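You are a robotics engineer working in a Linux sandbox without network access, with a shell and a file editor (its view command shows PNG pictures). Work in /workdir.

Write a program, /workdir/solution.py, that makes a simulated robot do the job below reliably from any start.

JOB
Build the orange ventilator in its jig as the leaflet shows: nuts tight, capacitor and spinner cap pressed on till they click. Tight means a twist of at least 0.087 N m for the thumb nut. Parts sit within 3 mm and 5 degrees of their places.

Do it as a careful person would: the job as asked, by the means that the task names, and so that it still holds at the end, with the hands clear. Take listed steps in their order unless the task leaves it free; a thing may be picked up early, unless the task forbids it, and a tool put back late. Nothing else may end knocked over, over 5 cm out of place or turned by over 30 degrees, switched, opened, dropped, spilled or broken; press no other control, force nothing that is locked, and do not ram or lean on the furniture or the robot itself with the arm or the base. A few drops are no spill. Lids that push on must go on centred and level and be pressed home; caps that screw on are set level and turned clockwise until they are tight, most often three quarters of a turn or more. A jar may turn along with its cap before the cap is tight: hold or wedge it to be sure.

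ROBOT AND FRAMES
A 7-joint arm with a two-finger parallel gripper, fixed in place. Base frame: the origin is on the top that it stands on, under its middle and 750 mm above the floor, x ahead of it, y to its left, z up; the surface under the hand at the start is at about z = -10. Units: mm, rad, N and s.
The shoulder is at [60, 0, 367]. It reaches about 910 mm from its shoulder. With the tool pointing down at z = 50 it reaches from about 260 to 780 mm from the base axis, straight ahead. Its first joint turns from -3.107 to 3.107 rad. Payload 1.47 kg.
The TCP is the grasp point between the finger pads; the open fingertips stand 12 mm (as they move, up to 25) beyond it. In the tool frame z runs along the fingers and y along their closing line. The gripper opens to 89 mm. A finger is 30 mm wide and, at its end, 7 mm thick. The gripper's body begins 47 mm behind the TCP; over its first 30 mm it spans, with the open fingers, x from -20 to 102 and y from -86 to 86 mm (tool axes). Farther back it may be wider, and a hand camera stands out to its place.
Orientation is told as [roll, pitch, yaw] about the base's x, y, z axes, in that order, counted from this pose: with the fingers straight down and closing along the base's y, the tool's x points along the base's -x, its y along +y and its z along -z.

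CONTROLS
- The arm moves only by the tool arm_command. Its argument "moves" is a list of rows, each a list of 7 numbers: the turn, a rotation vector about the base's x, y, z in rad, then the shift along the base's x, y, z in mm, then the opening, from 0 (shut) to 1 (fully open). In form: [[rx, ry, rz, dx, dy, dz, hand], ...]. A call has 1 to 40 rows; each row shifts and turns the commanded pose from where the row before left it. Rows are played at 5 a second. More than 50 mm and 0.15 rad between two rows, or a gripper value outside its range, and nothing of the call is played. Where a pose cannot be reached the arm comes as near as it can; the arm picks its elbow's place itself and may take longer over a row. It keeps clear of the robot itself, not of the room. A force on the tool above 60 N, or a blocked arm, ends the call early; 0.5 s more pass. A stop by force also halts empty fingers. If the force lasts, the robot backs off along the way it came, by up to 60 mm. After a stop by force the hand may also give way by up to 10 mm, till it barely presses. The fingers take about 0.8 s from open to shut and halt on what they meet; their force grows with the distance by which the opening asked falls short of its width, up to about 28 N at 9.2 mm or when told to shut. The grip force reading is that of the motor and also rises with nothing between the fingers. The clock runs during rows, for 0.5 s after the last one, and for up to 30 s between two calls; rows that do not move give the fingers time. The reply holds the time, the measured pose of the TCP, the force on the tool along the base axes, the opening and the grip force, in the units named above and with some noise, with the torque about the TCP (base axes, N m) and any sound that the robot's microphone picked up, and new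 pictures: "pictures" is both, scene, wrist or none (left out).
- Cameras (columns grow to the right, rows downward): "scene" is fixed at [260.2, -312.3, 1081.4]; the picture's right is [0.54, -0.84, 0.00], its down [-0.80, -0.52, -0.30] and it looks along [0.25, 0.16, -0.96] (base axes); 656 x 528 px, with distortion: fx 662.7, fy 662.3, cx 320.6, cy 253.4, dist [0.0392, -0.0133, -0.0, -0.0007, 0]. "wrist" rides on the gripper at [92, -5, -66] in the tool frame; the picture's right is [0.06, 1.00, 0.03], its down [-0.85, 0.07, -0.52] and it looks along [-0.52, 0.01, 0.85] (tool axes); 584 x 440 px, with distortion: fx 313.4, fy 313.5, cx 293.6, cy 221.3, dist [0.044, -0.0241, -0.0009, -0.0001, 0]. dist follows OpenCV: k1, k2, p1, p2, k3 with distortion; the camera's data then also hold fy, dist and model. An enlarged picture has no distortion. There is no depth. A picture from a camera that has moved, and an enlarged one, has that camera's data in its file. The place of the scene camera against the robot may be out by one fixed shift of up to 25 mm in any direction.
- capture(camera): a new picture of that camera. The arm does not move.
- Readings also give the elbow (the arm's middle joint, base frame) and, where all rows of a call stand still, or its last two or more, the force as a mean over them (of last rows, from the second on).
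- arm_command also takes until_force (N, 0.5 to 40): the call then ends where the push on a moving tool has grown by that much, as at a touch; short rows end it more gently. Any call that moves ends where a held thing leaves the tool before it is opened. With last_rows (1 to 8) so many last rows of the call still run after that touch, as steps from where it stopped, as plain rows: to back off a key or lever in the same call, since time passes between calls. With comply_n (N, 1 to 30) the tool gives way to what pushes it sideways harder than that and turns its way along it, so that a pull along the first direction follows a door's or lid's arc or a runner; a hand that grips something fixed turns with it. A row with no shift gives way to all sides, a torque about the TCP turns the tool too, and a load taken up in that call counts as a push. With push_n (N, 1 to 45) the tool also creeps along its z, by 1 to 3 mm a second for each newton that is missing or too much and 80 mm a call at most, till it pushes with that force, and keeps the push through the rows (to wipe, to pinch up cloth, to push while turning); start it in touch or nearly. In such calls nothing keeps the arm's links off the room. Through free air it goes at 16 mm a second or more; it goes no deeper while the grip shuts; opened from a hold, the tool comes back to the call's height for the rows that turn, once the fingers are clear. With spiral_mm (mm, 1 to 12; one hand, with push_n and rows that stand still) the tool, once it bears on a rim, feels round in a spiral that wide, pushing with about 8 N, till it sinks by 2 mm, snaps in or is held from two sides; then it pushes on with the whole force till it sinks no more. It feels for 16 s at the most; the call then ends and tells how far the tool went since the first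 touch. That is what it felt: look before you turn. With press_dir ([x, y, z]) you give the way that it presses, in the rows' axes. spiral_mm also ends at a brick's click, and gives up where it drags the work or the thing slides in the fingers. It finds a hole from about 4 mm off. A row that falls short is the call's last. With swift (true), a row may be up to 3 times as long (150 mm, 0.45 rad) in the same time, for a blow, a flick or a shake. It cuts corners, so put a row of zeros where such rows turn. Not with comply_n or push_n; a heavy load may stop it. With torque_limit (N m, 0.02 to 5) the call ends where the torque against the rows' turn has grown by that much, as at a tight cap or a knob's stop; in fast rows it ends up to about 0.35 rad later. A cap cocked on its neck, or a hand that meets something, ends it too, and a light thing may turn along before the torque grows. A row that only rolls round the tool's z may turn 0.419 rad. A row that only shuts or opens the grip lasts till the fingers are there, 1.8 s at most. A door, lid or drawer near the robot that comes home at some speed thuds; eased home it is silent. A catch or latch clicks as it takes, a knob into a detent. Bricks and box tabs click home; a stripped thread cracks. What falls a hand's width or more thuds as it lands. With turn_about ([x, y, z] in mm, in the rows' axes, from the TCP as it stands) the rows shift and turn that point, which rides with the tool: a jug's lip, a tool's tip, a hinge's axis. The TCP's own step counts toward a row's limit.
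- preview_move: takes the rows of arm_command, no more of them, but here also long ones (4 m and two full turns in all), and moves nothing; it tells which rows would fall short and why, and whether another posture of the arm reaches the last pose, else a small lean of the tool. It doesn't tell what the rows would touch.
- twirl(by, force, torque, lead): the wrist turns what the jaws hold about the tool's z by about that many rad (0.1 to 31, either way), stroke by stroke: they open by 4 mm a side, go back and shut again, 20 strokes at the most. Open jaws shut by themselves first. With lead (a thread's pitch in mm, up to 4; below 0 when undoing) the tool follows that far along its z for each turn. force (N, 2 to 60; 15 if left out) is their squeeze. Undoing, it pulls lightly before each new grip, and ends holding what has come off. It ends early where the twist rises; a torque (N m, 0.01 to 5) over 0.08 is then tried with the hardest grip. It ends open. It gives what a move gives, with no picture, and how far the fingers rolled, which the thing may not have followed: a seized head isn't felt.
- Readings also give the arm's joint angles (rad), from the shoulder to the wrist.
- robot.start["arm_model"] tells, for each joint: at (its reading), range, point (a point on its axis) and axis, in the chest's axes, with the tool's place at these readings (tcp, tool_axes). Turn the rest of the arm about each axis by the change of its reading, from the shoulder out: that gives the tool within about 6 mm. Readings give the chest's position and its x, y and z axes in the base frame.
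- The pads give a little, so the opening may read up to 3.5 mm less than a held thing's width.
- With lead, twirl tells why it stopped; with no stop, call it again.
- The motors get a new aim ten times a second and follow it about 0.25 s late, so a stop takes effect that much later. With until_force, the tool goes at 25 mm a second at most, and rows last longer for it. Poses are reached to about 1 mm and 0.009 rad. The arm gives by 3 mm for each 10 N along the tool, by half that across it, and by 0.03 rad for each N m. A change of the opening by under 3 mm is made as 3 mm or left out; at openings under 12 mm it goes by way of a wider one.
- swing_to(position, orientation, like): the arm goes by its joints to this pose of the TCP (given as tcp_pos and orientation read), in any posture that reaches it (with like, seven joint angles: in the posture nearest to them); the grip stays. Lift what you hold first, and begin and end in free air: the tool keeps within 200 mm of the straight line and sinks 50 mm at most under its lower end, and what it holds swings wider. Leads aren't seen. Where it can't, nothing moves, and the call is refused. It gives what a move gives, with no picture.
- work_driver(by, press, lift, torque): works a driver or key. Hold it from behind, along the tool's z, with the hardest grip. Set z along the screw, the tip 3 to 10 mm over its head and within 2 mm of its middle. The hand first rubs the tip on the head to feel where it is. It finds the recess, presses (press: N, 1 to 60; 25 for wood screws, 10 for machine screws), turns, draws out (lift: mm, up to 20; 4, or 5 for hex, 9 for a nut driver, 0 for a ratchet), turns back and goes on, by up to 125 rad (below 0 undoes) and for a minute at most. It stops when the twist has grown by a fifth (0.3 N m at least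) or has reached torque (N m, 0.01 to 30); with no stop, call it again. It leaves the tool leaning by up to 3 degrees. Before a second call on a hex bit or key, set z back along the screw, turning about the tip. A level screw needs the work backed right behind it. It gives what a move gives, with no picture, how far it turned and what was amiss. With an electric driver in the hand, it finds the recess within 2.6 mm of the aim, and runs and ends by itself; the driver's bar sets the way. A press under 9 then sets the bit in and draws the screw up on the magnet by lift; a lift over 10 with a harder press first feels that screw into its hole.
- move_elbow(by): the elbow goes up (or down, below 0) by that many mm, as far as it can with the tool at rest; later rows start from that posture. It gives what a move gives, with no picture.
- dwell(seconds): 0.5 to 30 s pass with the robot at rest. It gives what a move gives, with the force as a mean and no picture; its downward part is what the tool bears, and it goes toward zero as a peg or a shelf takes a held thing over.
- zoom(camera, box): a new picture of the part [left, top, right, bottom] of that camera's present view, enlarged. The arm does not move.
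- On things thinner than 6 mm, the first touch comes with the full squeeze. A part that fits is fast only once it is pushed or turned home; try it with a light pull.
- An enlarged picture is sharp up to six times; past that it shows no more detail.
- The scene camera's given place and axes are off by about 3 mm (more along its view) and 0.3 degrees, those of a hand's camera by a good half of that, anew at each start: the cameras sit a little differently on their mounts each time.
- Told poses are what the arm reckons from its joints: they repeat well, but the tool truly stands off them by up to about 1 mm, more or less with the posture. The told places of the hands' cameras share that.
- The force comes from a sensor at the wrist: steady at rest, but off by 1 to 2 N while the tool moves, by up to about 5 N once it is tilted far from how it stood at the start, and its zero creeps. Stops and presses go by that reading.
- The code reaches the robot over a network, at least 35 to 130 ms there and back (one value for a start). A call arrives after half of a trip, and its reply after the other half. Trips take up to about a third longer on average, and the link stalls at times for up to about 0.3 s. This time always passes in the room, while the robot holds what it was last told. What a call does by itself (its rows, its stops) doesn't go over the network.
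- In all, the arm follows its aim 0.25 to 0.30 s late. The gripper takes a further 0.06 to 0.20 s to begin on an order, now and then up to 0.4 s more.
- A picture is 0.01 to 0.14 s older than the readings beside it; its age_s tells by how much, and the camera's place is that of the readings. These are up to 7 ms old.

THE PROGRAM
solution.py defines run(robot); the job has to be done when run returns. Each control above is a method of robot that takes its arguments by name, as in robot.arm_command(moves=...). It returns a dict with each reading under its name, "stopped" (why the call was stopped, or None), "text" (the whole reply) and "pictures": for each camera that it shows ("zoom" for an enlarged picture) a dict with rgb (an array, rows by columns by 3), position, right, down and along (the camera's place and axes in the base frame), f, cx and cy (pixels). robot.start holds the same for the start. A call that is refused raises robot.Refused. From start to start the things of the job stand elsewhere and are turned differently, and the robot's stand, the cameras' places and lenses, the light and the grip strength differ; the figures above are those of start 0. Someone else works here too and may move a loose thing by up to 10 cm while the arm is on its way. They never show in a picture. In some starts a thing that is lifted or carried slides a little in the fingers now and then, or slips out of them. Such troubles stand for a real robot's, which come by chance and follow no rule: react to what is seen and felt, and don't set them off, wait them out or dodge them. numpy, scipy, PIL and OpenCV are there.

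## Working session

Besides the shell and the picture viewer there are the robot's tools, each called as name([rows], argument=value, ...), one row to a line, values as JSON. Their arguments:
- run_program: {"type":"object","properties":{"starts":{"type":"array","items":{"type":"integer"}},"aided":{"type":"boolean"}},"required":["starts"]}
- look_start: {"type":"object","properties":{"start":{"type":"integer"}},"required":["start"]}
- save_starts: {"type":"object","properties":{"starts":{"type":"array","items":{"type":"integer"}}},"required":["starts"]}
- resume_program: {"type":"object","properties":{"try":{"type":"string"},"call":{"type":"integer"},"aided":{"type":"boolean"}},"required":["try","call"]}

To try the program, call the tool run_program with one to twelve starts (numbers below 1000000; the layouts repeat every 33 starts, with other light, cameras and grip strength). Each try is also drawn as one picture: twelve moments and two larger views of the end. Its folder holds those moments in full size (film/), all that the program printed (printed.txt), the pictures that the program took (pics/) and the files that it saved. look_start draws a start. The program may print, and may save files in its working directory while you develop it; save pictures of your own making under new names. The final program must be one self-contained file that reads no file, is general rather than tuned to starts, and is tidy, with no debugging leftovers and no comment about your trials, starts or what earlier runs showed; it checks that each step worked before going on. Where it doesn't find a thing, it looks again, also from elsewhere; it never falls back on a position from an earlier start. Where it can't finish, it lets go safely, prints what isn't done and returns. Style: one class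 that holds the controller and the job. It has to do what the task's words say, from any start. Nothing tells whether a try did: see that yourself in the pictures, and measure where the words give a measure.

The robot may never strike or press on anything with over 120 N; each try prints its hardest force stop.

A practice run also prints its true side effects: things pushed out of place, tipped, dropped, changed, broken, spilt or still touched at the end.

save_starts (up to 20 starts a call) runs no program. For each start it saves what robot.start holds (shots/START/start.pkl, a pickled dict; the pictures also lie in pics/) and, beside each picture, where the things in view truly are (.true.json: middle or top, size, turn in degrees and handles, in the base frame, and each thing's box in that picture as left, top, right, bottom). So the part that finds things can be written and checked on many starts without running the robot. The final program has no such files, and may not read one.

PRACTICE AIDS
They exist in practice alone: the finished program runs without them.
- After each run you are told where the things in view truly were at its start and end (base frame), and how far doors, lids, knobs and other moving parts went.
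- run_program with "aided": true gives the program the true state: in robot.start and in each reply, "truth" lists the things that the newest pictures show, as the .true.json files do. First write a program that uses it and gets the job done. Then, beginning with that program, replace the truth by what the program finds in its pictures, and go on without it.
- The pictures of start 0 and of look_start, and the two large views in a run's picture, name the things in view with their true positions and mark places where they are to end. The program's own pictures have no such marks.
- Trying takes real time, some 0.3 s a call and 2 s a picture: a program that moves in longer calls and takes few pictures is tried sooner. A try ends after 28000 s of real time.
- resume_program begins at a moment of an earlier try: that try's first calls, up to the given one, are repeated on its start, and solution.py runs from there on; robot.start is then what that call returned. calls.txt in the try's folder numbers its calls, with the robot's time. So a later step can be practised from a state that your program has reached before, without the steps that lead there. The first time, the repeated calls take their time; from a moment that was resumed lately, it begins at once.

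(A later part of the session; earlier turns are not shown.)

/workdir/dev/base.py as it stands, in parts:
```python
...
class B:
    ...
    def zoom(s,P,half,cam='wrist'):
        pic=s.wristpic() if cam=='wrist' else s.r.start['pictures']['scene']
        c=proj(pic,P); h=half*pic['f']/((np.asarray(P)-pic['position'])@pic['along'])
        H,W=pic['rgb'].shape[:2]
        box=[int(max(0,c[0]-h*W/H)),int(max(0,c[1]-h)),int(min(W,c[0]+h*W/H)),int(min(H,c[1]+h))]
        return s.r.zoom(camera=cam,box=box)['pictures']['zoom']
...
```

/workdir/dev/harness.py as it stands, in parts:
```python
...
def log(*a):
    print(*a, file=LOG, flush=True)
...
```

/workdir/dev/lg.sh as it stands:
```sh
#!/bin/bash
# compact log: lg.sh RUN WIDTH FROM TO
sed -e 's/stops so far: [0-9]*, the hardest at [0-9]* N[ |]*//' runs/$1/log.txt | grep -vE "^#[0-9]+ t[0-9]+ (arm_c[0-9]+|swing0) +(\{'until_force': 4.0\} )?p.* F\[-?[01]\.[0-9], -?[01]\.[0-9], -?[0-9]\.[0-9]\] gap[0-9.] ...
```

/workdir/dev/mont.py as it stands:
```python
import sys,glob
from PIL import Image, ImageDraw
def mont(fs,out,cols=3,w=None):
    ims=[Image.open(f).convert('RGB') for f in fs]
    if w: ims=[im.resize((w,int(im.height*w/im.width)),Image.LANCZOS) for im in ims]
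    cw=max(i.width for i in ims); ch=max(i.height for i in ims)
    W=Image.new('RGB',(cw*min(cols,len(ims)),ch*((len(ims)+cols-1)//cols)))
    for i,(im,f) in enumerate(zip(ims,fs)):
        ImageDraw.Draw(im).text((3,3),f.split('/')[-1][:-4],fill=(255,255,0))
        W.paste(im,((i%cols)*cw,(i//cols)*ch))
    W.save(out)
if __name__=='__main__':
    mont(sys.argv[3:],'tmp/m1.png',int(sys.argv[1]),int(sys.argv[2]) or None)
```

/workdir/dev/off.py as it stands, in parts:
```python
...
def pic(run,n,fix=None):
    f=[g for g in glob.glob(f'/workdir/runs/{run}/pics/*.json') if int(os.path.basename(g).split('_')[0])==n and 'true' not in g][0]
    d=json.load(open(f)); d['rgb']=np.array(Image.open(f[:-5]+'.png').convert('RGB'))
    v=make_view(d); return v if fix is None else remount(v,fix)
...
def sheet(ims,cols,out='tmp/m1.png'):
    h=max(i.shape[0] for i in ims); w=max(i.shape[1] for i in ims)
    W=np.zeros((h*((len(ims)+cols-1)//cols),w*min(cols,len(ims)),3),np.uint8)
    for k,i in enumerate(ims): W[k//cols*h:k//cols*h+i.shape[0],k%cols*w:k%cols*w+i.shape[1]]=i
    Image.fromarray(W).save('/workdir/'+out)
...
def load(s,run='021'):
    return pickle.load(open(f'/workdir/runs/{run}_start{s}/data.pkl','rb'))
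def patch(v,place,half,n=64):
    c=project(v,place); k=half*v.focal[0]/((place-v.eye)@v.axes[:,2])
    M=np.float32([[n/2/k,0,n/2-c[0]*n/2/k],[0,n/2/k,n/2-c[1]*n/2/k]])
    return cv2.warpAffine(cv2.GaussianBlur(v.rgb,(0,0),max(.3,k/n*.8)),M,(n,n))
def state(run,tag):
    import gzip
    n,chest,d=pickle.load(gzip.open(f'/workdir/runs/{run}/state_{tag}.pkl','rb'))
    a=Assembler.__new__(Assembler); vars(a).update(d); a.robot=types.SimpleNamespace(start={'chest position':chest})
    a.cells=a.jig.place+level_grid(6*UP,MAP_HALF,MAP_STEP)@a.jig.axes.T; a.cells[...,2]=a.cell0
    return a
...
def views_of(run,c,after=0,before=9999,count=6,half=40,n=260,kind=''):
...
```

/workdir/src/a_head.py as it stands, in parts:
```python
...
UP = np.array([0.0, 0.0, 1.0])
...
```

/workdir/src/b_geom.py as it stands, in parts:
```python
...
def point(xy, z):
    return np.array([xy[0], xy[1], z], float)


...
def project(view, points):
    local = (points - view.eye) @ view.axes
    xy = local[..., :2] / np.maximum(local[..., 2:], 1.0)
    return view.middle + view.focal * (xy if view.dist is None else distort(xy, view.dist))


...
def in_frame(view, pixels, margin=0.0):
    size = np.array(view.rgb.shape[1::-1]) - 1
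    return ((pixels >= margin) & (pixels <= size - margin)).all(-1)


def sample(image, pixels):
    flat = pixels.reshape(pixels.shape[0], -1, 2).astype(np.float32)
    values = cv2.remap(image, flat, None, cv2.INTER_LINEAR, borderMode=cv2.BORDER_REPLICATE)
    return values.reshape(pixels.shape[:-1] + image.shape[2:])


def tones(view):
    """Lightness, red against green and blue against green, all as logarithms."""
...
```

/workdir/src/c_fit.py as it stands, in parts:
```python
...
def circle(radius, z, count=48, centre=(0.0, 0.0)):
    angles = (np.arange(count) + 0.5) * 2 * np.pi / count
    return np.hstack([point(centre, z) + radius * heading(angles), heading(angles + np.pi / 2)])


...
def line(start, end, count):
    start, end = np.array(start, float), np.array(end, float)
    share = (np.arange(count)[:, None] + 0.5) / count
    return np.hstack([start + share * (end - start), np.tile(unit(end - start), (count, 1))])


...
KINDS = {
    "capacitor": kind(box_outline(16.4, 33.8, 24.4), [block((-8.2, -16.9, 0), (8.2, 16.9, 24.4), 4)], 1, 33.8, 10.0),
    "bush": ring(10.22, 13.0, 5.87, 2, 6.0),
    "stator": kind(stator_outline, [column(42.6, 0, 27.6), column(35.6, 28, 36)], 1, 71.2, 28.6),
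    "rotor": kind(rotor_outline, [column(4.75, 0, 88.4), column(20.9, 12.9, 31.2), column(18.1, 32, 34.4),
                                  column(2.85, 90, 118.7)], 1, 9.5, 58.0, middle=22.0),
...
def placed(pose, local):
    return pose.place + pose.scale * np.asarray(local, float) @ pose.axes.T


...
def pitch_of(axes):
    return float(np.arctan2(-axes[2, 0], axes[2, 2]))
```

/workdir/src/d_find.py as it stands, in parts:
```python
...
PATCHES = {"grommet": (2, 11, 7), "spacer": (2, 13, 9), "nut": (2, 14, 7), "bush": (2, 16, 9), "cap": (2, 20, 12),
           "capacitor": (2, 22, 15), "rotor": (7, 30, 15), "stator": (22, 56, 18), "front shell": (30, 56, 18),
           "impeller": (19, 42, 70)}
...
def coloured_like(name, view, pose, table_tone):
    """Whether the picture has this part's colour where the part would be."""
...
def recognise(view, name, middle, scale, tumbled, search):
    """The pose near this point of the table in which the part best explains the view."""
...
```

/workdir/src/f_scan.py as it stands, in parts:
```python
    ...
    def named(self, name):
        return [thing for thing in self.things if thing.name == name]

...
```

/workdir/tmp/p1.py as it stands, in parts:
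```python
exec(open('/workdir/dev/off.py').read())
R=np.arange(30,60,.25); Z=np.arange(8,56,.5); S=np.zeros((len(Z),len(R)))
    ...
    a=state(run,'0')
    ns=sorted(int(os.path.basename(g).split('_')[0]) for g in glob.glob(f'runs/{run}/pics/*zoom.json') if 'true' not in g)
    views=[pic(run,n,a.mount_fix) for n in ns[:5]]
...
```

run_program(starts=[34,35,38,47,50,52], aided=true)

```text
start 34: the program ran to its end; ended at 1218 s after 663 calls; force stops 0; side effects: none; picture: runs/046_start34/film.png
truly, at the start (base frame, mm): bronze bush middle [377.0, -307.0, 4.0], turned -104.0 degrees; bronze bush middle [239.0, -119.0, 4.0], turned -159.0 degrees; wound stator middle [432.0, 72.0, 15.0], turned -42.0 degrees; motor rotor middle [350.0, 0.0, 57.0], turned -50.0 degrees; nylon spacer middle [343.0, -196.0, 3.0], turned 148.0 degrees; front shell middle [260.0, -280.0, 20.0], turned -44.0 degrees; black grommet middle [308.0, -147.0, 2.0], turned 61.0 degrees; black grommet middle [531.0, -146.0, 2.0], turned 43.0 degrees; black grommet middle [555.0, -102.0, 2.0], turned 76.0 degrees; black grommet middle [440.0, -263.0, 2.0], turned -124.0 degrees; fan impeller middle [610.0, -256.0, 7.0], turned 40.0 degrees; thumb nut middle [247.0, 177.0, 3.0], turned 58.0 degrees; thumb nut middle [447.0, -387.0, 3.0], turned 69.0 degrees; thumb nut middle [547.0, -20.0, 3.0], turned 59.0 degrees; thumb nut middle [489.0, -332.0, 3.0], turned 138.0 degrees; run capacitor middle [366.0, 161.0, 6.0], turned -156.0 degrees
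truly, at the end (base frame, mm): bronze bush middle [457.0, -365.0, 4.0], turned 84.0 degrees; bronze bush middle [239.0, -119.0, 4.0], turned -159.0 degrees; wound stator middle [432.0, 72.0, 15.0], turned -42.0 degrees; front shell middle [260.0, -280.0, 20.0], turned -44.0 degrees; black grommet middle [531.0, -146.0, 2.0], turned 43.0 degrees; black grommet middle [440.0, -263.0, 2.0], turned -124.0 degrees; fan impeller middle [610.0, -256.0, 7.0], turned 40.0 degrees; thumb nut middle [399.0, -453.0, 5.0], turned -123.0 degrees; thumb nut middle [364.0, 290.0, 3.0], turned 57.0 degrees; thumb nut middle [254.0, -356.0, 5.0], turned -66.0 degrees; run capacitor middle [366.0, 161.0, 6.0], turned -156.0 degrees; spinner cap middle [433.0, 394.0, 8.0], turned 111.0 degrees; ring choke middle [698.0, -342.0, 4.0], turned -72.0 degrees; rear shell middle [446.0, -110.0, 55.0], turned -41.0 degrees; fuse carrier middle [746.0, -405.0, 6.0], turned -92.0 degrees; cooling fan middle [801.0, -309.0, 9.0], turned -52.0 degrees
nut h97 seen [0] true tilt 0 calls 77 18 others left 2 of 3
nut FAILED the nut slipped out of the fingers
cap h75 seen [0] true tilt None calls 118 26 others left 0 of 0
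nut h108 seen [90, 90, 0] true tilt 0 calls 170 54 others left 1 of 1
grommet h113 seen [0] true tilt 180 calls 267 22 others left 3 of 3
nut h64 seen [0, 0] true tilt None calls 312 35 others left 1 of 1
Trying again: the cap is out of reach.
Trying again: the cap is out of reach.
Trying again: the cap is out of reach.
Trying again: the cap is out of reach.
Trying again: the cap is out of reach.
Trying again: the cap is out of reach.
Trying again: the cap is out of reach.
cap FAILED the cap is out of reach
nut FAILED the nut slipped out of the fingers
spacer h75 seen [90, 90, 0] true tilt None calls 450 59 others left 0 of 0
nut h107 seen [90, 90, 0] true tilt None calls 552 57 others left 1 of 1
bush h62 seen [0] true tilt None calls 635 20 others left 1 of 1

start 35: the program ran to its end; ended at 1017 s after 544 calls; force stops 0; side effects: none; picture: runs/046_start35/film.png
truly, at the start (base frame, mm): bronze bush middle [419.0, 142.0, 2.0], turned 30.0 degrees; bronze bush middle [473.0, -285.0, 2.0], turned -134.0 degrees; wound stator middle [351.0, 33.0, 13.0], turned -66.0 degrees; motor rotor middle [241.0, -191.0, 55.0], turned 177.0 degrees; nylon spacer middle [624.0, 3.0, 1.0], turned -154.0 degrees; front shell middle [477.0, 55.0, 19.0], turned -37.0 degrees; black grommet middle [571.0, -283.0, 0.0], turned -66.0 degrees; black grommet middle [526.0, 0.0, 0.0], turned -2.0 degrees; black grommet middle [313.0, -170.0, 0.0], turned 86.0 degrees; black grommet middle [398.0, -127.0, 0.0], turned 65.0 degrees; fan impeller middle [648.0, -179.0, 6.0], turned 41.0 degrees; thumb nut middle [422.0, -335.0, 1.0], turned 1.0 degrees; thumb nut middle [526.0, -283.0, 1.0], turned -122.0 degrees; thumb nut middle [728.0, -311.0, 1.0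], turned -117.0 degrees; thumb nut middle [349.0, -190.0, 1.0], turned 13.0 degrees; run capacitor middle [467.0, -426.0, 4.0], turned 176.0 degrees
truly, at the end (base frame, mm): 
nut h125 seen [0] true tilt 180 calls 82 18 others left 3 of 3
cap h110 seen [0, 0] true tilt None calls 128 46 others left 0 of 0
nut h114 seen [90, 0] true tilt 0 calls 199 36 others left 3 of 3
grommet h78 seen [90, 90, 0] true tilt 180 calls 261 58 others left 3 of 3
nut FAILED the nut slipped out of the fingers
cap FAILED the cap slipped out of the fingers
nut h124 seen [0] true tilt None calls 380 17 others left 3 of 3
Trying again: the spacer is out of reach.
Trying again: the spacer is out of reach.
Trying again: the spacer is out of reach.
Trying again: the spacer is out of reach.
Trying again: the spacer is out of reach.
Trying again: the spacer is out of reach.
Trying again: the spacer is out of reach.
spacer FAILED the spacer is out of reach
nut h129 seen [90, 0] true tilt None calls 485 37 others left 3 of 3
bush FAILED the bush slipped out of the fingers

start 38: the program ran to its end; ended at 1118 s after 614 calls; force stops 0; side effects: wh choke tipped; wh choke was pushed out of place; wh choke was dropped, not set down; picture: runs/046_start38/film.png
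truly, at the start (base frame, mm): bronze bush middle [624.0, -392.0, 1.0], turned -141.0 degrees; bronze bush middle [301.0, -256.0, 1.0], turned 38.0 degrees; wound stator middle [505.0, 47.0, 13.0], turned 131.0 degrees; motor rotor middle [222.0, 46.0, 53.0], turned 55.0 degrees; nylon spacer middle [395.0, -232.0, 1.0], turned 28.0 degrees; front shell middle [435.0, -45.0, 18.0], turned -56.0 degrees; black grommet middle [763.0, -315.0, 0.0], turned 17.0 degrees; black grommet middle [319.0, -200.0, 0.0], turned -137.0 degrees; black grommet middle [333.0, 4.0, 0.0], turned 53.0 degrees; black grommet middle [434.0, -273.0, 0.0], turned 57.0 degrees; fan impeller middle [668.0, -256.0, 5.0], turned -33.0 degrees; thumb nut middle [560.0, -351.0, 1.0], turned 169.0 degrees; thumb nut middle [473.0, -520.0, 1.0], turned -98.0 degrees; thumb nut middle [555.0, -320.0, 1.0], turned 29.0 degrees; thumb nut middle [279.0, 125.0, 1.0], turned 119.0 degrees; run capacitor middle [266.0, -86.0, 3.0], turned -59.0 degrees
truly, at the end (base frame, mm): 
Trying again: the nut is not where it was.
nut h95 seen [0, 0] true tilt 0 calls 80 29 others left 3 of 3
cap h83 seen [0, 0] true tilt None calls 137 46 others left 0 of 1
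nut h92 seen [0] true tilt None calls 208 19 others left 2 of 3
Trying again: the grommet is out of reach.
Trying again: the grommet is out of reach.
Trying again: the grommet is out of reach.
Trying again: the grommet is out of reach.
Trying again: the grommet is out of reach.
Trying again: the grommet is out of reach.
Trying again: the grommet is out of reach.
grommet FAILED the grommet is out of reach
nut h85 seen [0] true tilt None calls 339 19 others left 2 of 2
Trying again: the fingers met something over the cap.
cap h128 seen [90, 0] true tilt None calls 385 37 others left 0 of 0
nut h124 seen [0] true tilt None calls 447 19 others left 1 of 2
spacer h58 seen [0] true tilt None calls 493 20 others left 1 of 1
nut h82 seen [0] true tilt None calls 539 21 others left 2 of 2
bush h95 seen [0] true tilt None calls 587 19 others left 1 of 1

start 47: the program ran to its end; ended at 1601 s after 957 calls; force stops 0; side effects: none; picture: runs/046_start47/film.png
truly, at the start (base frame, mm): bronze bush middle [565.0, 430.0, 5.0], turned -134.0 degrees; bronze bush middle [497.0, 430.0, 5.0], turned -178.0 degrees; wound stator middle [418.0, 379.0, 17.0], turned -171.0 degrees; motor rotor middle [431.0, 93.0, 60.0], turned -64.0 degrees; nylon spacer middle [215.0, 175.0, 4.0], turned 151.0 degrees; front shell middle [397.0, 231.0, 22.0], turned -5.0 degrees; black grommet middle [292.0, 466.0, 3.0], turned -44.0 degrees; black grommet middle [580.0, 399.0, 3.0], turned 53.0 degrees; black grommet middle [756.0, -5.0, 3.0], turned -20.0 degrees; black grommet middle [512.0, 136.0, 3.0], turned -168.0 degrees; fan impeller middle [743.0, 316.0, 9.0], turned 1.0 degrees; thumb nut middle [512.0, 104.0, 4.0], turned 157.0 degrees; thumb nut middle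 [772.0, 74.0, 4.0], turned -35.0 degrees; thumb nut middle [408.0, 46.0, 4.0], turned 51.0 degrees; thumb nut middle [867.0, 132.0, 4.0], turned -145.0 degrees; run capacitor middle [282.0, 103.0, 7.0], turned -133.0 degrees
truly, at the end (base frame, mm): bronze bush middle [565.0, 430.0, 5.0], turned -134.0 degrees; bronze bush middle [149.0, 413.0, 5.0], turned 124.0 degrees; wound stator middle [418.0, 379.0, 17.0], turned -171.0 degrees; motor rotor middle [431.0, 93.0, 60.0], turned -64.0 degrees; nylon spacer middle [237.0, 529.0, 6.0], turned -89.0 degrees; front shell middle [397.0, 231.0, 22.0], turned -5.0 degrees; black grommet middle [292.0, 466.0, 3.0], turned -44.0 degrees; black grommet middle [580.0, 399.0, 3.0], turned 53.0 degrees; black grommet middle [756.0, -5.0, 3.0], turned -20.0 degrees; black grommet middle [431.0, -34.0, 3.0], turned 67.0 degrees; fan impeller middle [743.0, 316.0, 9.0], turned 1.0 degrees; thumb nut middle [512.0, 104.0, 4.0], turned 157.0 degrees; thumb nut middle [595.0, -54.0, 4.0], turned -133.0 degrees; thumb nut middle [156.0, 545.0, 6.0], turned 80.0 degrees; thumb nut middle [526.0, 28.0, 4.0], turned -117.0 degrees; run capacitor middle [282.0, 103.0, 7.0], turned -133.0 degrees
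Trying again: the fingers did not close on the nut.
Trying again: the nut is not where it was.
nut h127 seen [0] true tilt 180 calls 136 24 others left 3 of 3
cap h126 seen [0] true tilt None calls 183 93 others left 0 of 0
nut h90 seen [0] true tilt 0 calls 300 21 others left 2 of 3
grommet h80 seen [0] true tilt 180 calls 346 18 others left 3 of 3
nut h97 seen [0] true tilt 180 calls 390 20 others left 2 of 2
Trying again: the cap is not where it was.
Trying again: the cap is not where it was.
cap FAILED no cap was found
nut h88 seen [90, 90, 0] true tilt 0 calls 734 53 others left 2 of 2
Trying again: the spacer is out of reach.
Trying again: the spacer is out of reach.
Trying again: the spacer is out of reach.
Trying again: the spacer is out of reach.
Trying again: the spacer is out of reach.
Trying again: the spacer is out of reach.
Trying again: the spacer is out of reach.
spacer FAILED the spacer is out of reach
nut h115 seen [0] true tilt 180 calls 877 18 others left 2 of 2
bush h68 seen [0] true tilt 0 calls 925 24 others left 1 of 1

start 50: the program ran to its end; ended at 919 s after 554 calls; force stops 0; side effects: none; picture: runs/046_start50/film.png
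truly, at the start (base frame, mm): bronze bush middle [515.0, 53.0, 5.0], turned -176.0 degrees; bronze bush middle [396.0, 95.0, 5.0], turned -6.0 degrees; wound stator middle [293.0, 290.0, 17.0], turned 115.0 degrees; motor rotor middle [272.0, 129.0, 60.0], turned -155.0 degrees; nylon spacer middle [554.0, 205.0, 4.0], turned 130.0 degrees; front shell middle [323.0, 400.0, 22.0], turned -29.0 degrees; black grommet middle [611.0, 227.0, 3.0], turned -53.0 degrees; black grommet middle [340.0, 180.0, 3.0], turned -174.0 degrees; black grommet middle [603.0, 167.0, 3.0], turned 8.0 degrees; black grommet middle [693.0, 125.0, 3.0], turned 122.0 degrees; fan impeller middle [662.0, 344.0, 9.0], turned 0.0 degrees; thumb nut middle [631.0, 145.0, 5.0], turned 99.0 degrees; thumb nut middle [439.0, 150.0, 5.0], turned 179.0 degrees; thumb nut middle [506.0, 131.0, 5.0], turned 170.0 degrees; thumb nut middle [165.0, 303.0, 5.0], turned 79.0 degrees; run capacitor middle [60.0, 283.0, 7.0], turned 33.0 degrees
truly, at the end (base frame, mm): bronze bush middle [515.0, 53.0, 5.0], turned -176.0 degrees; bronze bush middle [421.0, -12.0, 5.0], turned 166.0 degrees; wound stator middle [293.0, 290.0, 17.0], turned 115.0 degrees; motor rotor middle [272.0, 129.0, 60.0], turned -155.0 degrees; nylon spacer middle [4.0, 405.0, 4.0], turned -111.0 degrees; front shell middle [323.0, 400.0, 22.0], turned -29.0 degrees; black grommet middle [600.0, -15.0, 3.0], turned -1.0 degrees; black grommet middle [340.0, 180.0, 3.0], turned -174.0 degrees; black grommet middle [603.0, 167.0, 3.0], turned 8.0 degrees; black grommet middle [693.0, 125.0, 3.0], turned 122.0 degrees; fan impeller middle [662.0, 344.0, 9.0], turned 0.0 degrees; thumb nut middle [-119.0, 430.0, 5.0], turned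 -29.0 degrees; thumb nut middle [439.0, 150.0, 5.0], turned 179.0 degrees; thumb nut middle [506.0, 131.0, 5.0], turned 170.0 degrees; thumb nut middle [149.0, 454.0, 5.0], turned -91.0 degrees; run capacitor middle [60.0, 283.0, 7.0], turned 33.0 degrees
Trying again: the nut is not where it was.
nut h106 seen [0, 0] true tilt 0 calls 75 28 others left 2 of 3
cap h70 seen [0] true tilt None calls 129 26 others left 0 of 0
nut h86 seen [0] true tilt 180 calls 179 24 others left 3 of 3
grommet h102 seen [90, 0] true tilt 180 calls 231 39 others left 3 of 3
Trying again: the nut is out of reach.
Trying again: the nut is out of reach.
Trying again: the nut is out of reach.
Trying again: the nut is out of reach.
Trying again: the nut is out of reach.
Trying again: the nut is out of reach.
Trying again: the nut is out of reach.
nut FAILED the nut is out of reach
cap h68 seen [0] true tilt None calls 361 21 others left 0 of 0
Trying again: the nut is out of reach.
Trying again: the nut is out of reach.
Trying again: the nut is out of reach.
Trying again: the nut is out of reach.
Trying again: the nut is out of reach.
Trying again: the nut is out of reach.
Trying again: the nut is out of reach.
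nut FAILED the nut is out of reach
spacer h68 seen [0] true tilt 180 calls 441 22 others left 0 of 0
Trying again: the nut is out of reach.
Trying again: the nut is out of reach.
Trying again: the nut is out of reach.
Trying again: the nut is out of reach.
Trying again: the nut is out of reach.
Trying again: the nut is out of reach.
Trying again: the nut is out of reach.
nut FAILED the nut is out of reach
bush h85 seen [0] true tilt 1 calls 528 18 others left 1 of 1

start 52: the program ran to its end; ended at 1007 s after 610 calls; force stops 0; side effects: none; picture: runs/046_start52/film.png
truly, at the start (base frame, mm): bronze bush middle [668.0, 21.0, 5.0], turned -18.0 degrees; bronze bush middle [492.0, 35.0, 5.0], turned -133.0 degrees; wound stator middle [374.0, 220.0, 17.0], turned -16.0 degrees; motor rotor middle [192.0, 316.0, 60.0], turned -170.0 degrees; nylon spacer middle [390.0, 38.0, 4.0], turned 0.0 degrees; front shell middle [230.0, 166.0, 22.0], turned 56.0 degrees; black grommet middle [448.0, 309.0, 3.0], turned 77.0 degrees; black grommet middle [642.0, 123.0, 3.0], turned -71.0 degrees; black grommet middle [567.0, 299.0, 3.0], turned 141.0 degrees; black grommet middle [563.0, 139.0, 3.0], turned 55.0 degrees; fan impeller middle [783.0, 275.0, 9.0], turned 168.0 degrees; thumb nut middle [320.0, 358.0, 5.0], turned 74.0 degrees; thumb nut middle [457.0, 75.0, 5.0], turned -7.0 degrees; thumb nut middle [594.0, -16.0, 5.0], turned 125.0 degrees; thumb nut middle [481.0, 358.0, 5.0], turned 139.0 degrees; run capacitor middle [374.0, 300.0, 7.0], turned 26.0 degrees
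truly, at the end (base frame, mm): bronze bush middle [543.0, 27.0, 5.0], turned -18.0 degrees; bronze bush middle [629.0, 124.0, 10.0], turned -138.0 degrees; wound stator middle [374.0, 220.0, 17.0], turned -16.0 degrees; motor rotor middle [192.0, 316.0, 60.0], turned -170.0 degrees; nylon spacer middle [14.0, 491.0, 4.0], turned 54.0 degrees; front shell middle [230.0, 166.0, 22.0], turned 56.0 degrees; black grommet middle [448.0, 309.0, 3.0], turned 77.0 degrees; black grommet middle [643.0, 125.0, 3.0], turned -68.0 degrees; black grommet middle [567.0, 299.0, 3.0], turned 141.0 degrees; black grommet middle [55.0, 610.0, 3.0], turned -82.0 degrees; fan impeller middle [783.0, 275.0, 9.0], turned 168.0 degrees; thumb nut middle [172.0, 488.0, 6.0], turned 25.0 degrees; thumb nut middle [413.0, -65.0, 5.0], turned 134.0 degrees; thumb nut middle [712.0, -52.0, 6.0], turned 159.0 degrees; thumb nut middle [628.0, -68.0, 6.0], turned -83.0 degrees; run capacitor middle [374.0, 300.0, 7.0], turned 26.0 degrees
nut h93 seen [0] true tilt 0 calls 77 19 others left 2 of 3
Trying again: the cap is not where it was.
Trying again: the cap is out of reach.
Trying again: the cap is out of reach.
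Trying again: the cap is out of reach.
Trying again: the cap is out of reach.
Trying again: the cap is out of reach.
Trying again: the cap is out of reach.
cap FAILED the cap is out of reach
Trying again: the nut is not where it was.
nut h108 seen [90, 0] true tilt 0 calls 248 27 others left 1 of 2
Trying again: the grommet is out of reach.
Trying again: the grommet is out of reach.
Trying again: the grommet is out of reach.
Trying again: the grommet is out of reach.
Trying again: the grommet is out of reach.
Trying again: the grommet is out of reach.
Trying again: the grommet is out of reach.
grommet FAILED the grommet is out of reach
nut h73 seen [0] true tilt 180 calls 365 18 others left 1 of 1
Trying again: the cap is out of reach.
Trying again: the cap is out of reach.
Trying again: the cap is out of reach.
Trying again: the cap is out of reach.
Trying again: the cap is out of reach.
Trying again: the cap is out of reach.
Trying again: the cap is out of reach.
cap FAILED the cap is out of reach
nut h108 seen [0] true tilt 0 calls 439 20 others left 0 of 1
spacer h99 seen [0] true tilt 180 calls 488 24 others left 0 of 0
nut h75 seen [0] true tilt 0 calls 539 20 others left 0 of 0
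bush h124 seen [0] true tilt 0 calls 582 20 others left 0 of 1
```

```bash
cd /workdir && grep -n "things\|-> cap\|== STEP" runs/046_start38/log.txt | cut -c1-700; dev/lg.sh 046_start38 150 "STEP cap" "STEP nut" | grep -v "^#\|None 0.00"
```

```text
28:  id size 14 at [ 339.94 -129.92] -> cap 0.92
41:  id size 15 at [ 763.92 -445.85] -> cap 0.72
49:  id size 15 at [261.07 -83.02] -> capacitor 0.84
51:  things front shell(435,-46) stator(505,44) impeller(667,-250) None(394,96) cap(340,-129) bush(300,-256) bush(623,-393) nut(560,-351) spacer(395,-233) nut(554,-320) grommet(334,3) grommet(761,-316) grommet(434,-274) grommet(319,-201) None(816,-376) cap(763,-447) nut(473,-520) None(715,-544) None(760,-511) None(32,300) rotor(222,45) capacitor(265,-87,p-90) nut(279,123)
59:== STEP nut nut
114:== STEP cap cap
186:== STEP nut nut
231:== STEP grommet grommet
318:== STEP nut nut
363:== STEP cap cap
387:  id size 14 at [442.75 322.7 ] -> cap 0.66
390:  id size 6 at [470.65 106.34] -> cap 0.66
423:== STEP nut nut
469:== STEP spacer spacer
514:== STEP nut nut
560:== STEP bush bush
== STEP cap cap
f10 measure cap m0.82 [1.16 0.75 0. ] 
f11 take cap m0.68 [ 0.36 -0.49 0. ] 
took cap off -120 lean 0.00 tips 2.5 pitch None gap 27.7 held [ 0.11 -0.19 27.86]
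f12 measure cap m0.99 [1.69 0.89 0. ] turn [ 0. 0. -0.1] 
f13 take cap m0.74 [ 0.29 -0.09 0. ] turn [ 0. 0. -1.5] 
took cap off -105 lean -0.75 tips 1.5 pitch -0.0 gap 26.6 held [-12.61 -0.15 28.57]
f14 check_load cap m0.69 [-0.12 -0.16 0.48] turn [-0.2 0.2 0. ] 
f15 measure cap m0.68 [-0.03 -0.53 0. ] 
f16 take cap m0.42 [0.72 0.05 0. ] 
took cap off -105 lean 0.00 tips 2.5 pitch None gap 26.6 held [ 0.59 0.31 27.86]
f17 check_load cap m0.56 [-0.21 0.17 -0.01] 
== STEP nut nut
== STEP cap cap
f33 measure cap m0.57 [-0.5 -0.15 0. ] 
f34 take cap m0.46 [0.86 0.22 0. ] 
took cap off -105 lean 0.00 tips 2.5 pitch None gap 26.6 held [ 0.89 0.12 27.36]
id size 14 -> cap 0.66
id size 6 -> cap 0.66
f35 measure cap m0.55 [-0.14 -0.33 0. ] turn [0. 0. 2.4] 
!! TROUBLE the fingers met something over the cap
f36 measure cap m0.65 [0.67 0.58 0. ] 
f37 take cap m0.40 [0.73 0.54 0. ] 
took cap off -45 lean 0.00 tips 2.5 pitch None gap 26.3 held [ 0.68 -0. 28.16]
f38 check_load cap m0.57 [0.05 0.01 0.21] turn [ 0.4 -0.4 -0. ] 
== STEP nut nut
```

```bash
cd /workdir && r=runs/046_start38; python3 dev/mont.py 5 300 $r/f0{10,11,12,13,15,16,33,35,36,37}.jpg
```

```text
(no output)
```

View /workdir/tmp/m1.png

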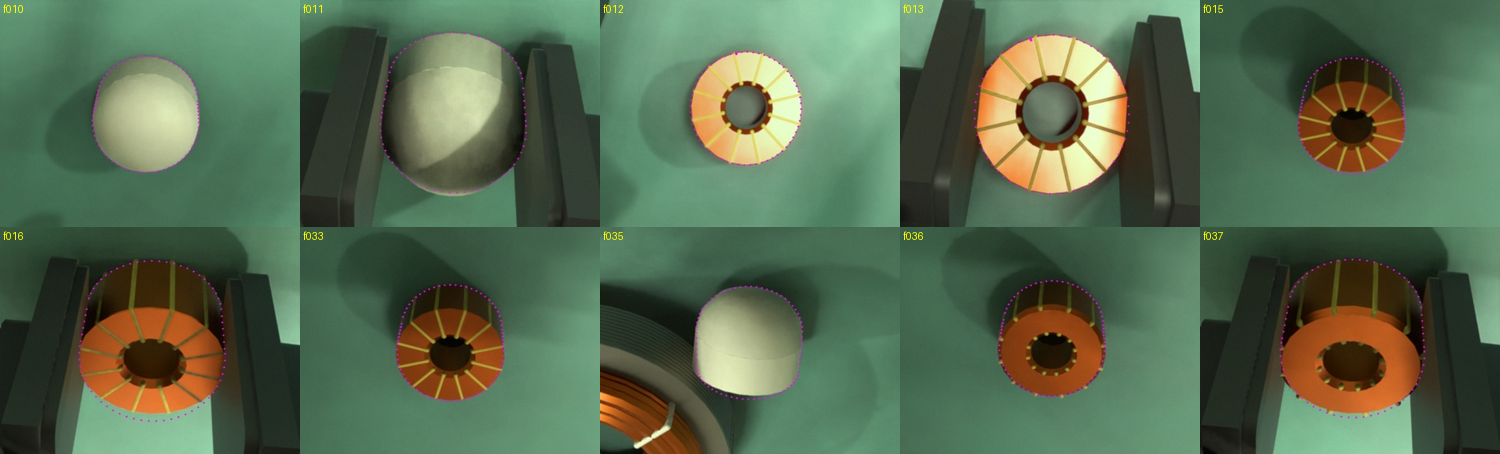

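```bash
cd /workdir && nproc && cat > dev/feat.py <<'P'
exec(open('/workdir/dev/off.py').read())
from multiprocessing import Pool
import re
def feats(name,view,pose,tt):
    part=KINDS[name]; inside=placed(pose,0.85*part.points+0.15*part.middle*UP)
    tone=sample(tones(view),project(view,inside))
    return np.percentile(tone-[tt[0],0,0],[10,25,50,75,90],axis=0)
def work(run):
    cv2.setNumThreads(1)
    try: a=state(run,0)
    except Exception: return []
    V=[]
    for f in glob.glob(f'runs/{run}/pics/*zoom.json'):
        k=int(os.path.basename(f).split('_')[0])
        if 15<k<75: V.append((k,pic(run,k,a.mount_fix)))
    out=[]
    for t in a.things:
        if t.name and KINDS[t.name].radius>20: continue
        real=t.name if t.name and sorted([o.pose.match for o in a.named(t.name)])[::-1].index(t.pose.match)<KINDS[t.name].count else None
        c=point(t.points.mean(0),a.table)
        if np.ptp(t.points[:,0])>46: continue
        vs=[(k,v) for k,v in V if in_frame(v,project(v,c),45) and v.eye[2]>300 and v.axes[2,2]<-.7]
        for k,v in vs[:2]:
            for name in ('grommet','spacer','nut','bush','cap','capacitor'):
                p=recognise(v,name,c,a.scale,name!=real,PATCHES[name][2])
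                if name==real or p.match>.5:
                    out.append(dict(run=run,k=k,name=name,real=real,m=p.match,pitch=pitch_of(p.axes),ok=coloured_like(name,v,p,a.table_tone),f=feats(name,v,p,a.table_tone),im=patch(v,c,28,70),c=c,tt=a.table_tone))
    return out
if __name__=='__main__':
    runs=[r.split('/')[1] for r in sorted(glob.glob('runs/0[34]*/state_0.pkl'))]
    with Pool(os.cpu_count()) as p: R=sum(p.map(work,runs,1),[])
    pickle.dump(R,open('tmp/feat.pkl','wb')); print(len(runs),len(R))
P
time python3 dev/feat.py && python3 - <<'P'
exec(open('/workdir/dev/off.py').read())
R=pickle.load(open('/workdir/tmp/feat.pkl','rb'))
ims=[]
for name in ('grommet','spacer','nut','bush','cap','capacitor'):
    T=[r for r in R if r['name']==name==r['real'] and r['m']>.6]
    F=np.array([r['f'] for r in T]); q=lambda x:np.percentile(x,[0,2,50,98,100]).round(2)
    print(name,len(T),'notok',sum(not r['ok'] for r in T),'m',q([r['m'] for r in T]),'\n   L75',q(F[:,3,0]),'R50',q(F[:,2,1]),'B25',q(F[:,1,2]),'L75-L10',q(F[:,3,0]-F[:,0,0]))
    W=sorted([r for r in R if r['name']==name!=r['real'] and r['m']-.15*(not r['ok'])>.55],key=lambda r:-r['m']+.15*(not r['ok']))
    print('   false',len(W),Counter(r['real'] for r in W))
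    W=[r for r in W if r['real'] is None][:20]
    for r in W:
        im=r['im'].copy(); cv2.putText(im,f"{name[:3]}{r['m']:.2f}{'+' if r['ok'] else '-'}",(1,10),0,.35,(255,255,0),1); ims.append(im)
    ims+=[np.zeros((70,70,3),np.uint8)]*(20-len(W))
sheet(ims,20)
P
```

```text
2
31 2666
grommet 226 notok 0 m [0.65 0.78 0.86 0.91 0.91] 
   L75 [-1.27 -1.16 -0.8  -0.55 -0.51] R50 [-0.08 -0.04  0.04  0.12  0.12] B25 [-0.18 -0.15 -0.07  0.03  0.04] L75-L10 [0.16 0.24 0.56 1.01 1.09]
   false 40 Counter({None: 34, 'nut': 4, 'bush': 1, 'cap': 1})
spacer 54 notok 0 m [0.73 0.74 0.79 0.84 0.85] 
   L75 [0.09 0.12 0.45 0.66 0.66] R50 [-0.1  -0.1   0.03  0.12  0.13] B25 [-0.23 -0.23 -0.13 -0.04 -0.04] L75-L10 [0.82 0.83 1.07 1.41 1.41]
   false 154 Counter({'nut': 73, None: 53, 'capacitor': 26, 'cap': 1, 'grommet': 1})
nut 202 notok 2 m [0.7  0.78 0.89 0.94 0.95] 
   L75 [-0.78 -0.73 -0.12  0.63  0.73] R50 [-0.11 -0.03  0.21  0.36  0.38] B25 [-1.36 -1.25 -0.91 -0.25  0.05] L75-L10 [0.06 0.11 0.79 1.29 1.42]
   false 182 Counter({'bush': 84, None: 61, 'spacer': 31, 'grommet': 6})
bush 100 notok 0 m [0.75 0.76 0.86 0.9  0.91] 
   L75 [-0.83 -0.72 -0.13  0.22  0.27] R50 [0.18 0.23 0.34 0.5  0.54] B25 [-1.12 -1.11 -0.77 -0.54 -0.53] L75-L10 [0.46 0.47 0.64 1.05 1.23]
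   false 61 Counter({None: 51, 'nut': 8, 'capacitor': 2})
cap 56 notok 0 m [0.68 0.81 0.89 0.93 0.94] 
   L75 [0.16 0.21 0.44 0.77 0.84] R50 [-0.07 -0.07  0.04  0.13  0.13] B25 [-0.24 -0.23 -0.14 -0.02 -0.02] L75-L10 [0.26 0.26 0.38 0.73 1.4 ]
   false 31 Counter({None: 18, 'capacitor': 12, 'grommet': 1})
capacitor 47 notok 0 m [0.74 0.75 0.88 0.92 0.93] 
   L75 [0.19 0.22 0.48 0.7  0.74] R50 [-0.08 -0.08  0.04  0.13  0.14] B25 [-0.24 -0.19 -0.12  0.02  0.02] L75-L10 [0.16 0.2  0.58 0.9  0.97]
   false 3 Counter({'cap': 1, 'grommet': 1, 'spacer': 1})
real	1m53.038s
user	3m39.301s
sys	0m3.173s
```

View /workdir/tmp/m1.png

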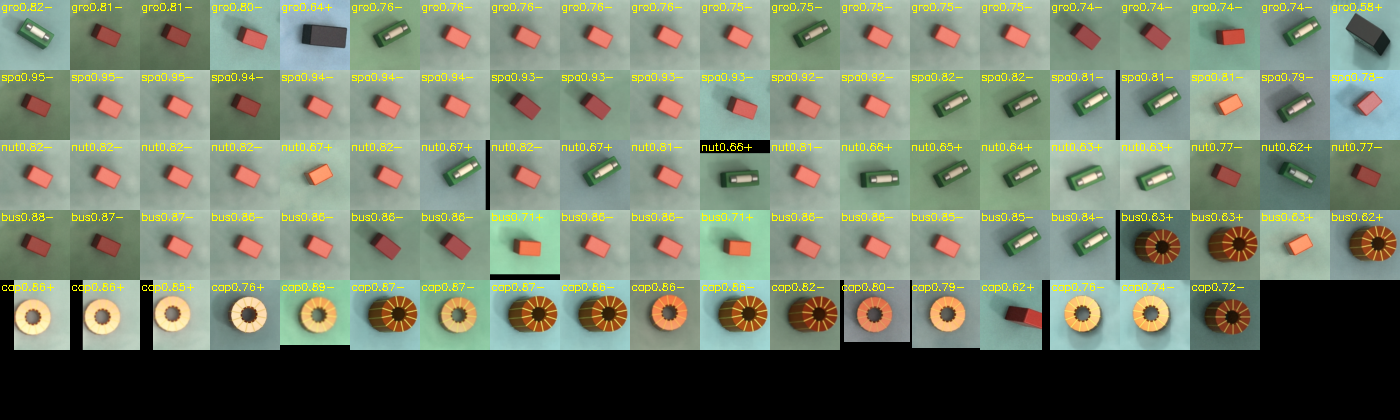

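```bash
cd /workdir && python3 - <<'P'
exec(open('/workdir/dev/off.py').read())
R=pickle.load(open('/workdir/tmp/feat.pkl','rb'))
ims=[]
def plot(T,W,O,fx,fy,title):
    im=np.full((250,250,3),255,np.uint8); px=lambda x,y:(int((x+.8)*125),int((0.4-y)*125))
    for g in np.arange(-1.5,1.3,.25):
        col=(150,150,150) if abs(g)<1e-6 else (225,225,225)
        cv2.line(im,px(g,-2),px(g,2),col); cv2.line(im,px(-2,g),px(2,g),col)
    for L,col in ((O,(0,0,255)),(T,(0,160,0)),(W,(255,0,0))):
        for r in L: cv2.circle(im,px(fx(r['f']),fy(r['f'])),1,col,-1)
    cv2.putText(im,title,(2,245),0,.4,(0,0,0),1); return im
for fx,fy,t in ((lambda f:f[2,1],lambda f:f[1,2],'R50 B25'),(lambda f:f[1,1],lambda f:f[0,2],'R25 B10'),(lambda f:f[3,1],lambda f:f[0,2]-f[4,2],'R75 B10-B90')):
  for name in ('grommet','spacer','nut','bush','cap','capacitor'):
    T=[r for r in R if r['name']==name==r['real'] and r['m']>.6]
    W=[r for r in R if r['name']==name and r['real'] is None and r['m']>.56]
    O=[r for r in R if r['name']==name!=r['real'] and r['real'] and r['m']>.56]
    ims.append(plot(T,W,O,fx,fy,name+' '+t))
sheet(ims,6)
P
```

```text
(no output)
```

View /workdir/tmp/m1.png

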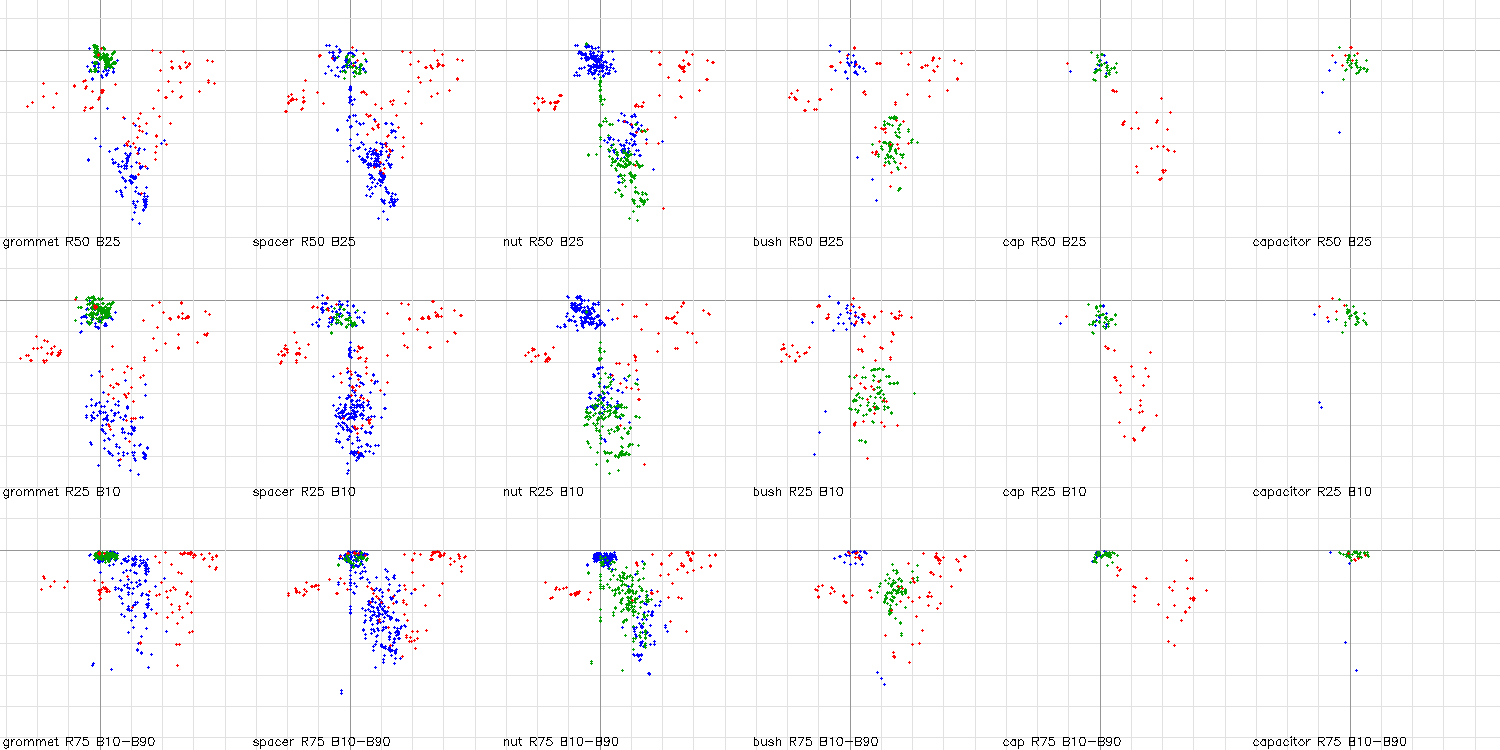

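```bash
cd /workdir && cat > dev/meas.py <<'P'
exec(open('/workdir/dev/off.py').read())
import re
def measures(run, who='measure'):
    a=state(run,0); Z=[]
    for f in glob.glob(f'/workdir/runs/{run}/pics/*zoom.json'):
        d=json.load(open(f)); Z.append((int(os.path.basename(f).split('_')[0]),np.array(d['position']),np.array([d['right'],d['down'],d['along']]).T))
    Z.sort(key=lambda z:z[0]); out=[]; tcp=None; last=-1
    for l in open(f'/workdir/runs/{run}/log.txt'):
        m=re.match(r'#(\d+) t\d+ .*? p(\[[^]]*\])',l)
        if m: call,tcp=int(m[1]),np.array(eval(m[2]))
        m=re.match(r'  f(\d+) '+who+r' (.*?) m([\d.]+) at \[([^]]*)\].* s([\d.]+) (?:.*tilt (\d+))?',l)
        if m:
            c=[z for z in Z if z[0]>max(last,call-3) and abs(np.linalg.norm(z[1]-tcp)-np.linalg.norm(a.lens_place))<.6 and np.linalg.norm(z[1]-z[2]@a.lens_axes.T@a.lens_place-tcp)<1.5]
            if c: last=c[0][0]; out.append(dict(run=run,f=int(m[1]),name=m[2],m=float(m[3]),place=np.array(m[4].split(),float),s=float(m[5]),tilt=m[6] and int(m[6]),k=last,call=call,fix=a.mount_fix,table=a.table,tt=a.table_tone,scale=a.scale))
    return out
if __name__=='__main__':
    R=[]
    for r in sorted(glob.glob('/workdir/runs/0[3-9]*/state_0.pkl')):
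        try: R+=measures(r.split('/')[-2])
        except Exception as e: print(r,e)
    pickle.dump(R,open('/workdir/tmp/meas.pkl','wb')); print(Counter((r['name'],r['tilt'] and round(r['tilt'],-1)) for r in R))
P
python3 dev/meas.py && python3 - <<'P'
exec(open('/workdir/dev/off.py').read())
R=pickle.load(open('/workdir/tmp/meas.pkl','rb'))
ims=[]
U=[r for r in R if r['name']=='nut' and r['tilt'] and r['tilt']>170]
for r in U:
    print(r['run'],r['k'],r['m'])
    ims.append(patch(pic(r['run'],r['k'],r['fix']),r['place']+6*UP,16,200))
for r in U:
    ims+=views_of(r['run'],r['place']+6*UP,r['k']-22,r['k']-1,9,18,200,'zoom')[-1:] or [0*ims[0]]
sheet(ims,len(U))
P
```

```text
Counter({('nut', 0): 131, ('grommet', 0): 115, ('cap', None): 100, ('bush', 0): 58, ('capacitor', 90): 51, ('capacitor', 0): 27, ('stator', 0): 27, ('spacer', 0): 26, ('front shell', 0): 26, ('impeller', 0): 26, ('nut', None): 25, ('rotor', 0): 20, ('rotor', 90): 10, ('nut', 90): 9, ('spacer', None): 8, ('nut', 180): 7, ('bush', None): 5, ('grommet', None): 4, ('nut', 50): 3, ('rotor', 100): 2, ('grommet', 90): 2, ('grommet', 180): 2, ('cap', 0): 1, ('spacer', 180): 1})
046_start47 332 0.74
046_start47 453 0.63
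046_start47 782 0.63
046_start47 951 0.71
046_start50 231 0.66
046_start50 325 0.69
046_start52 474 0.66
```

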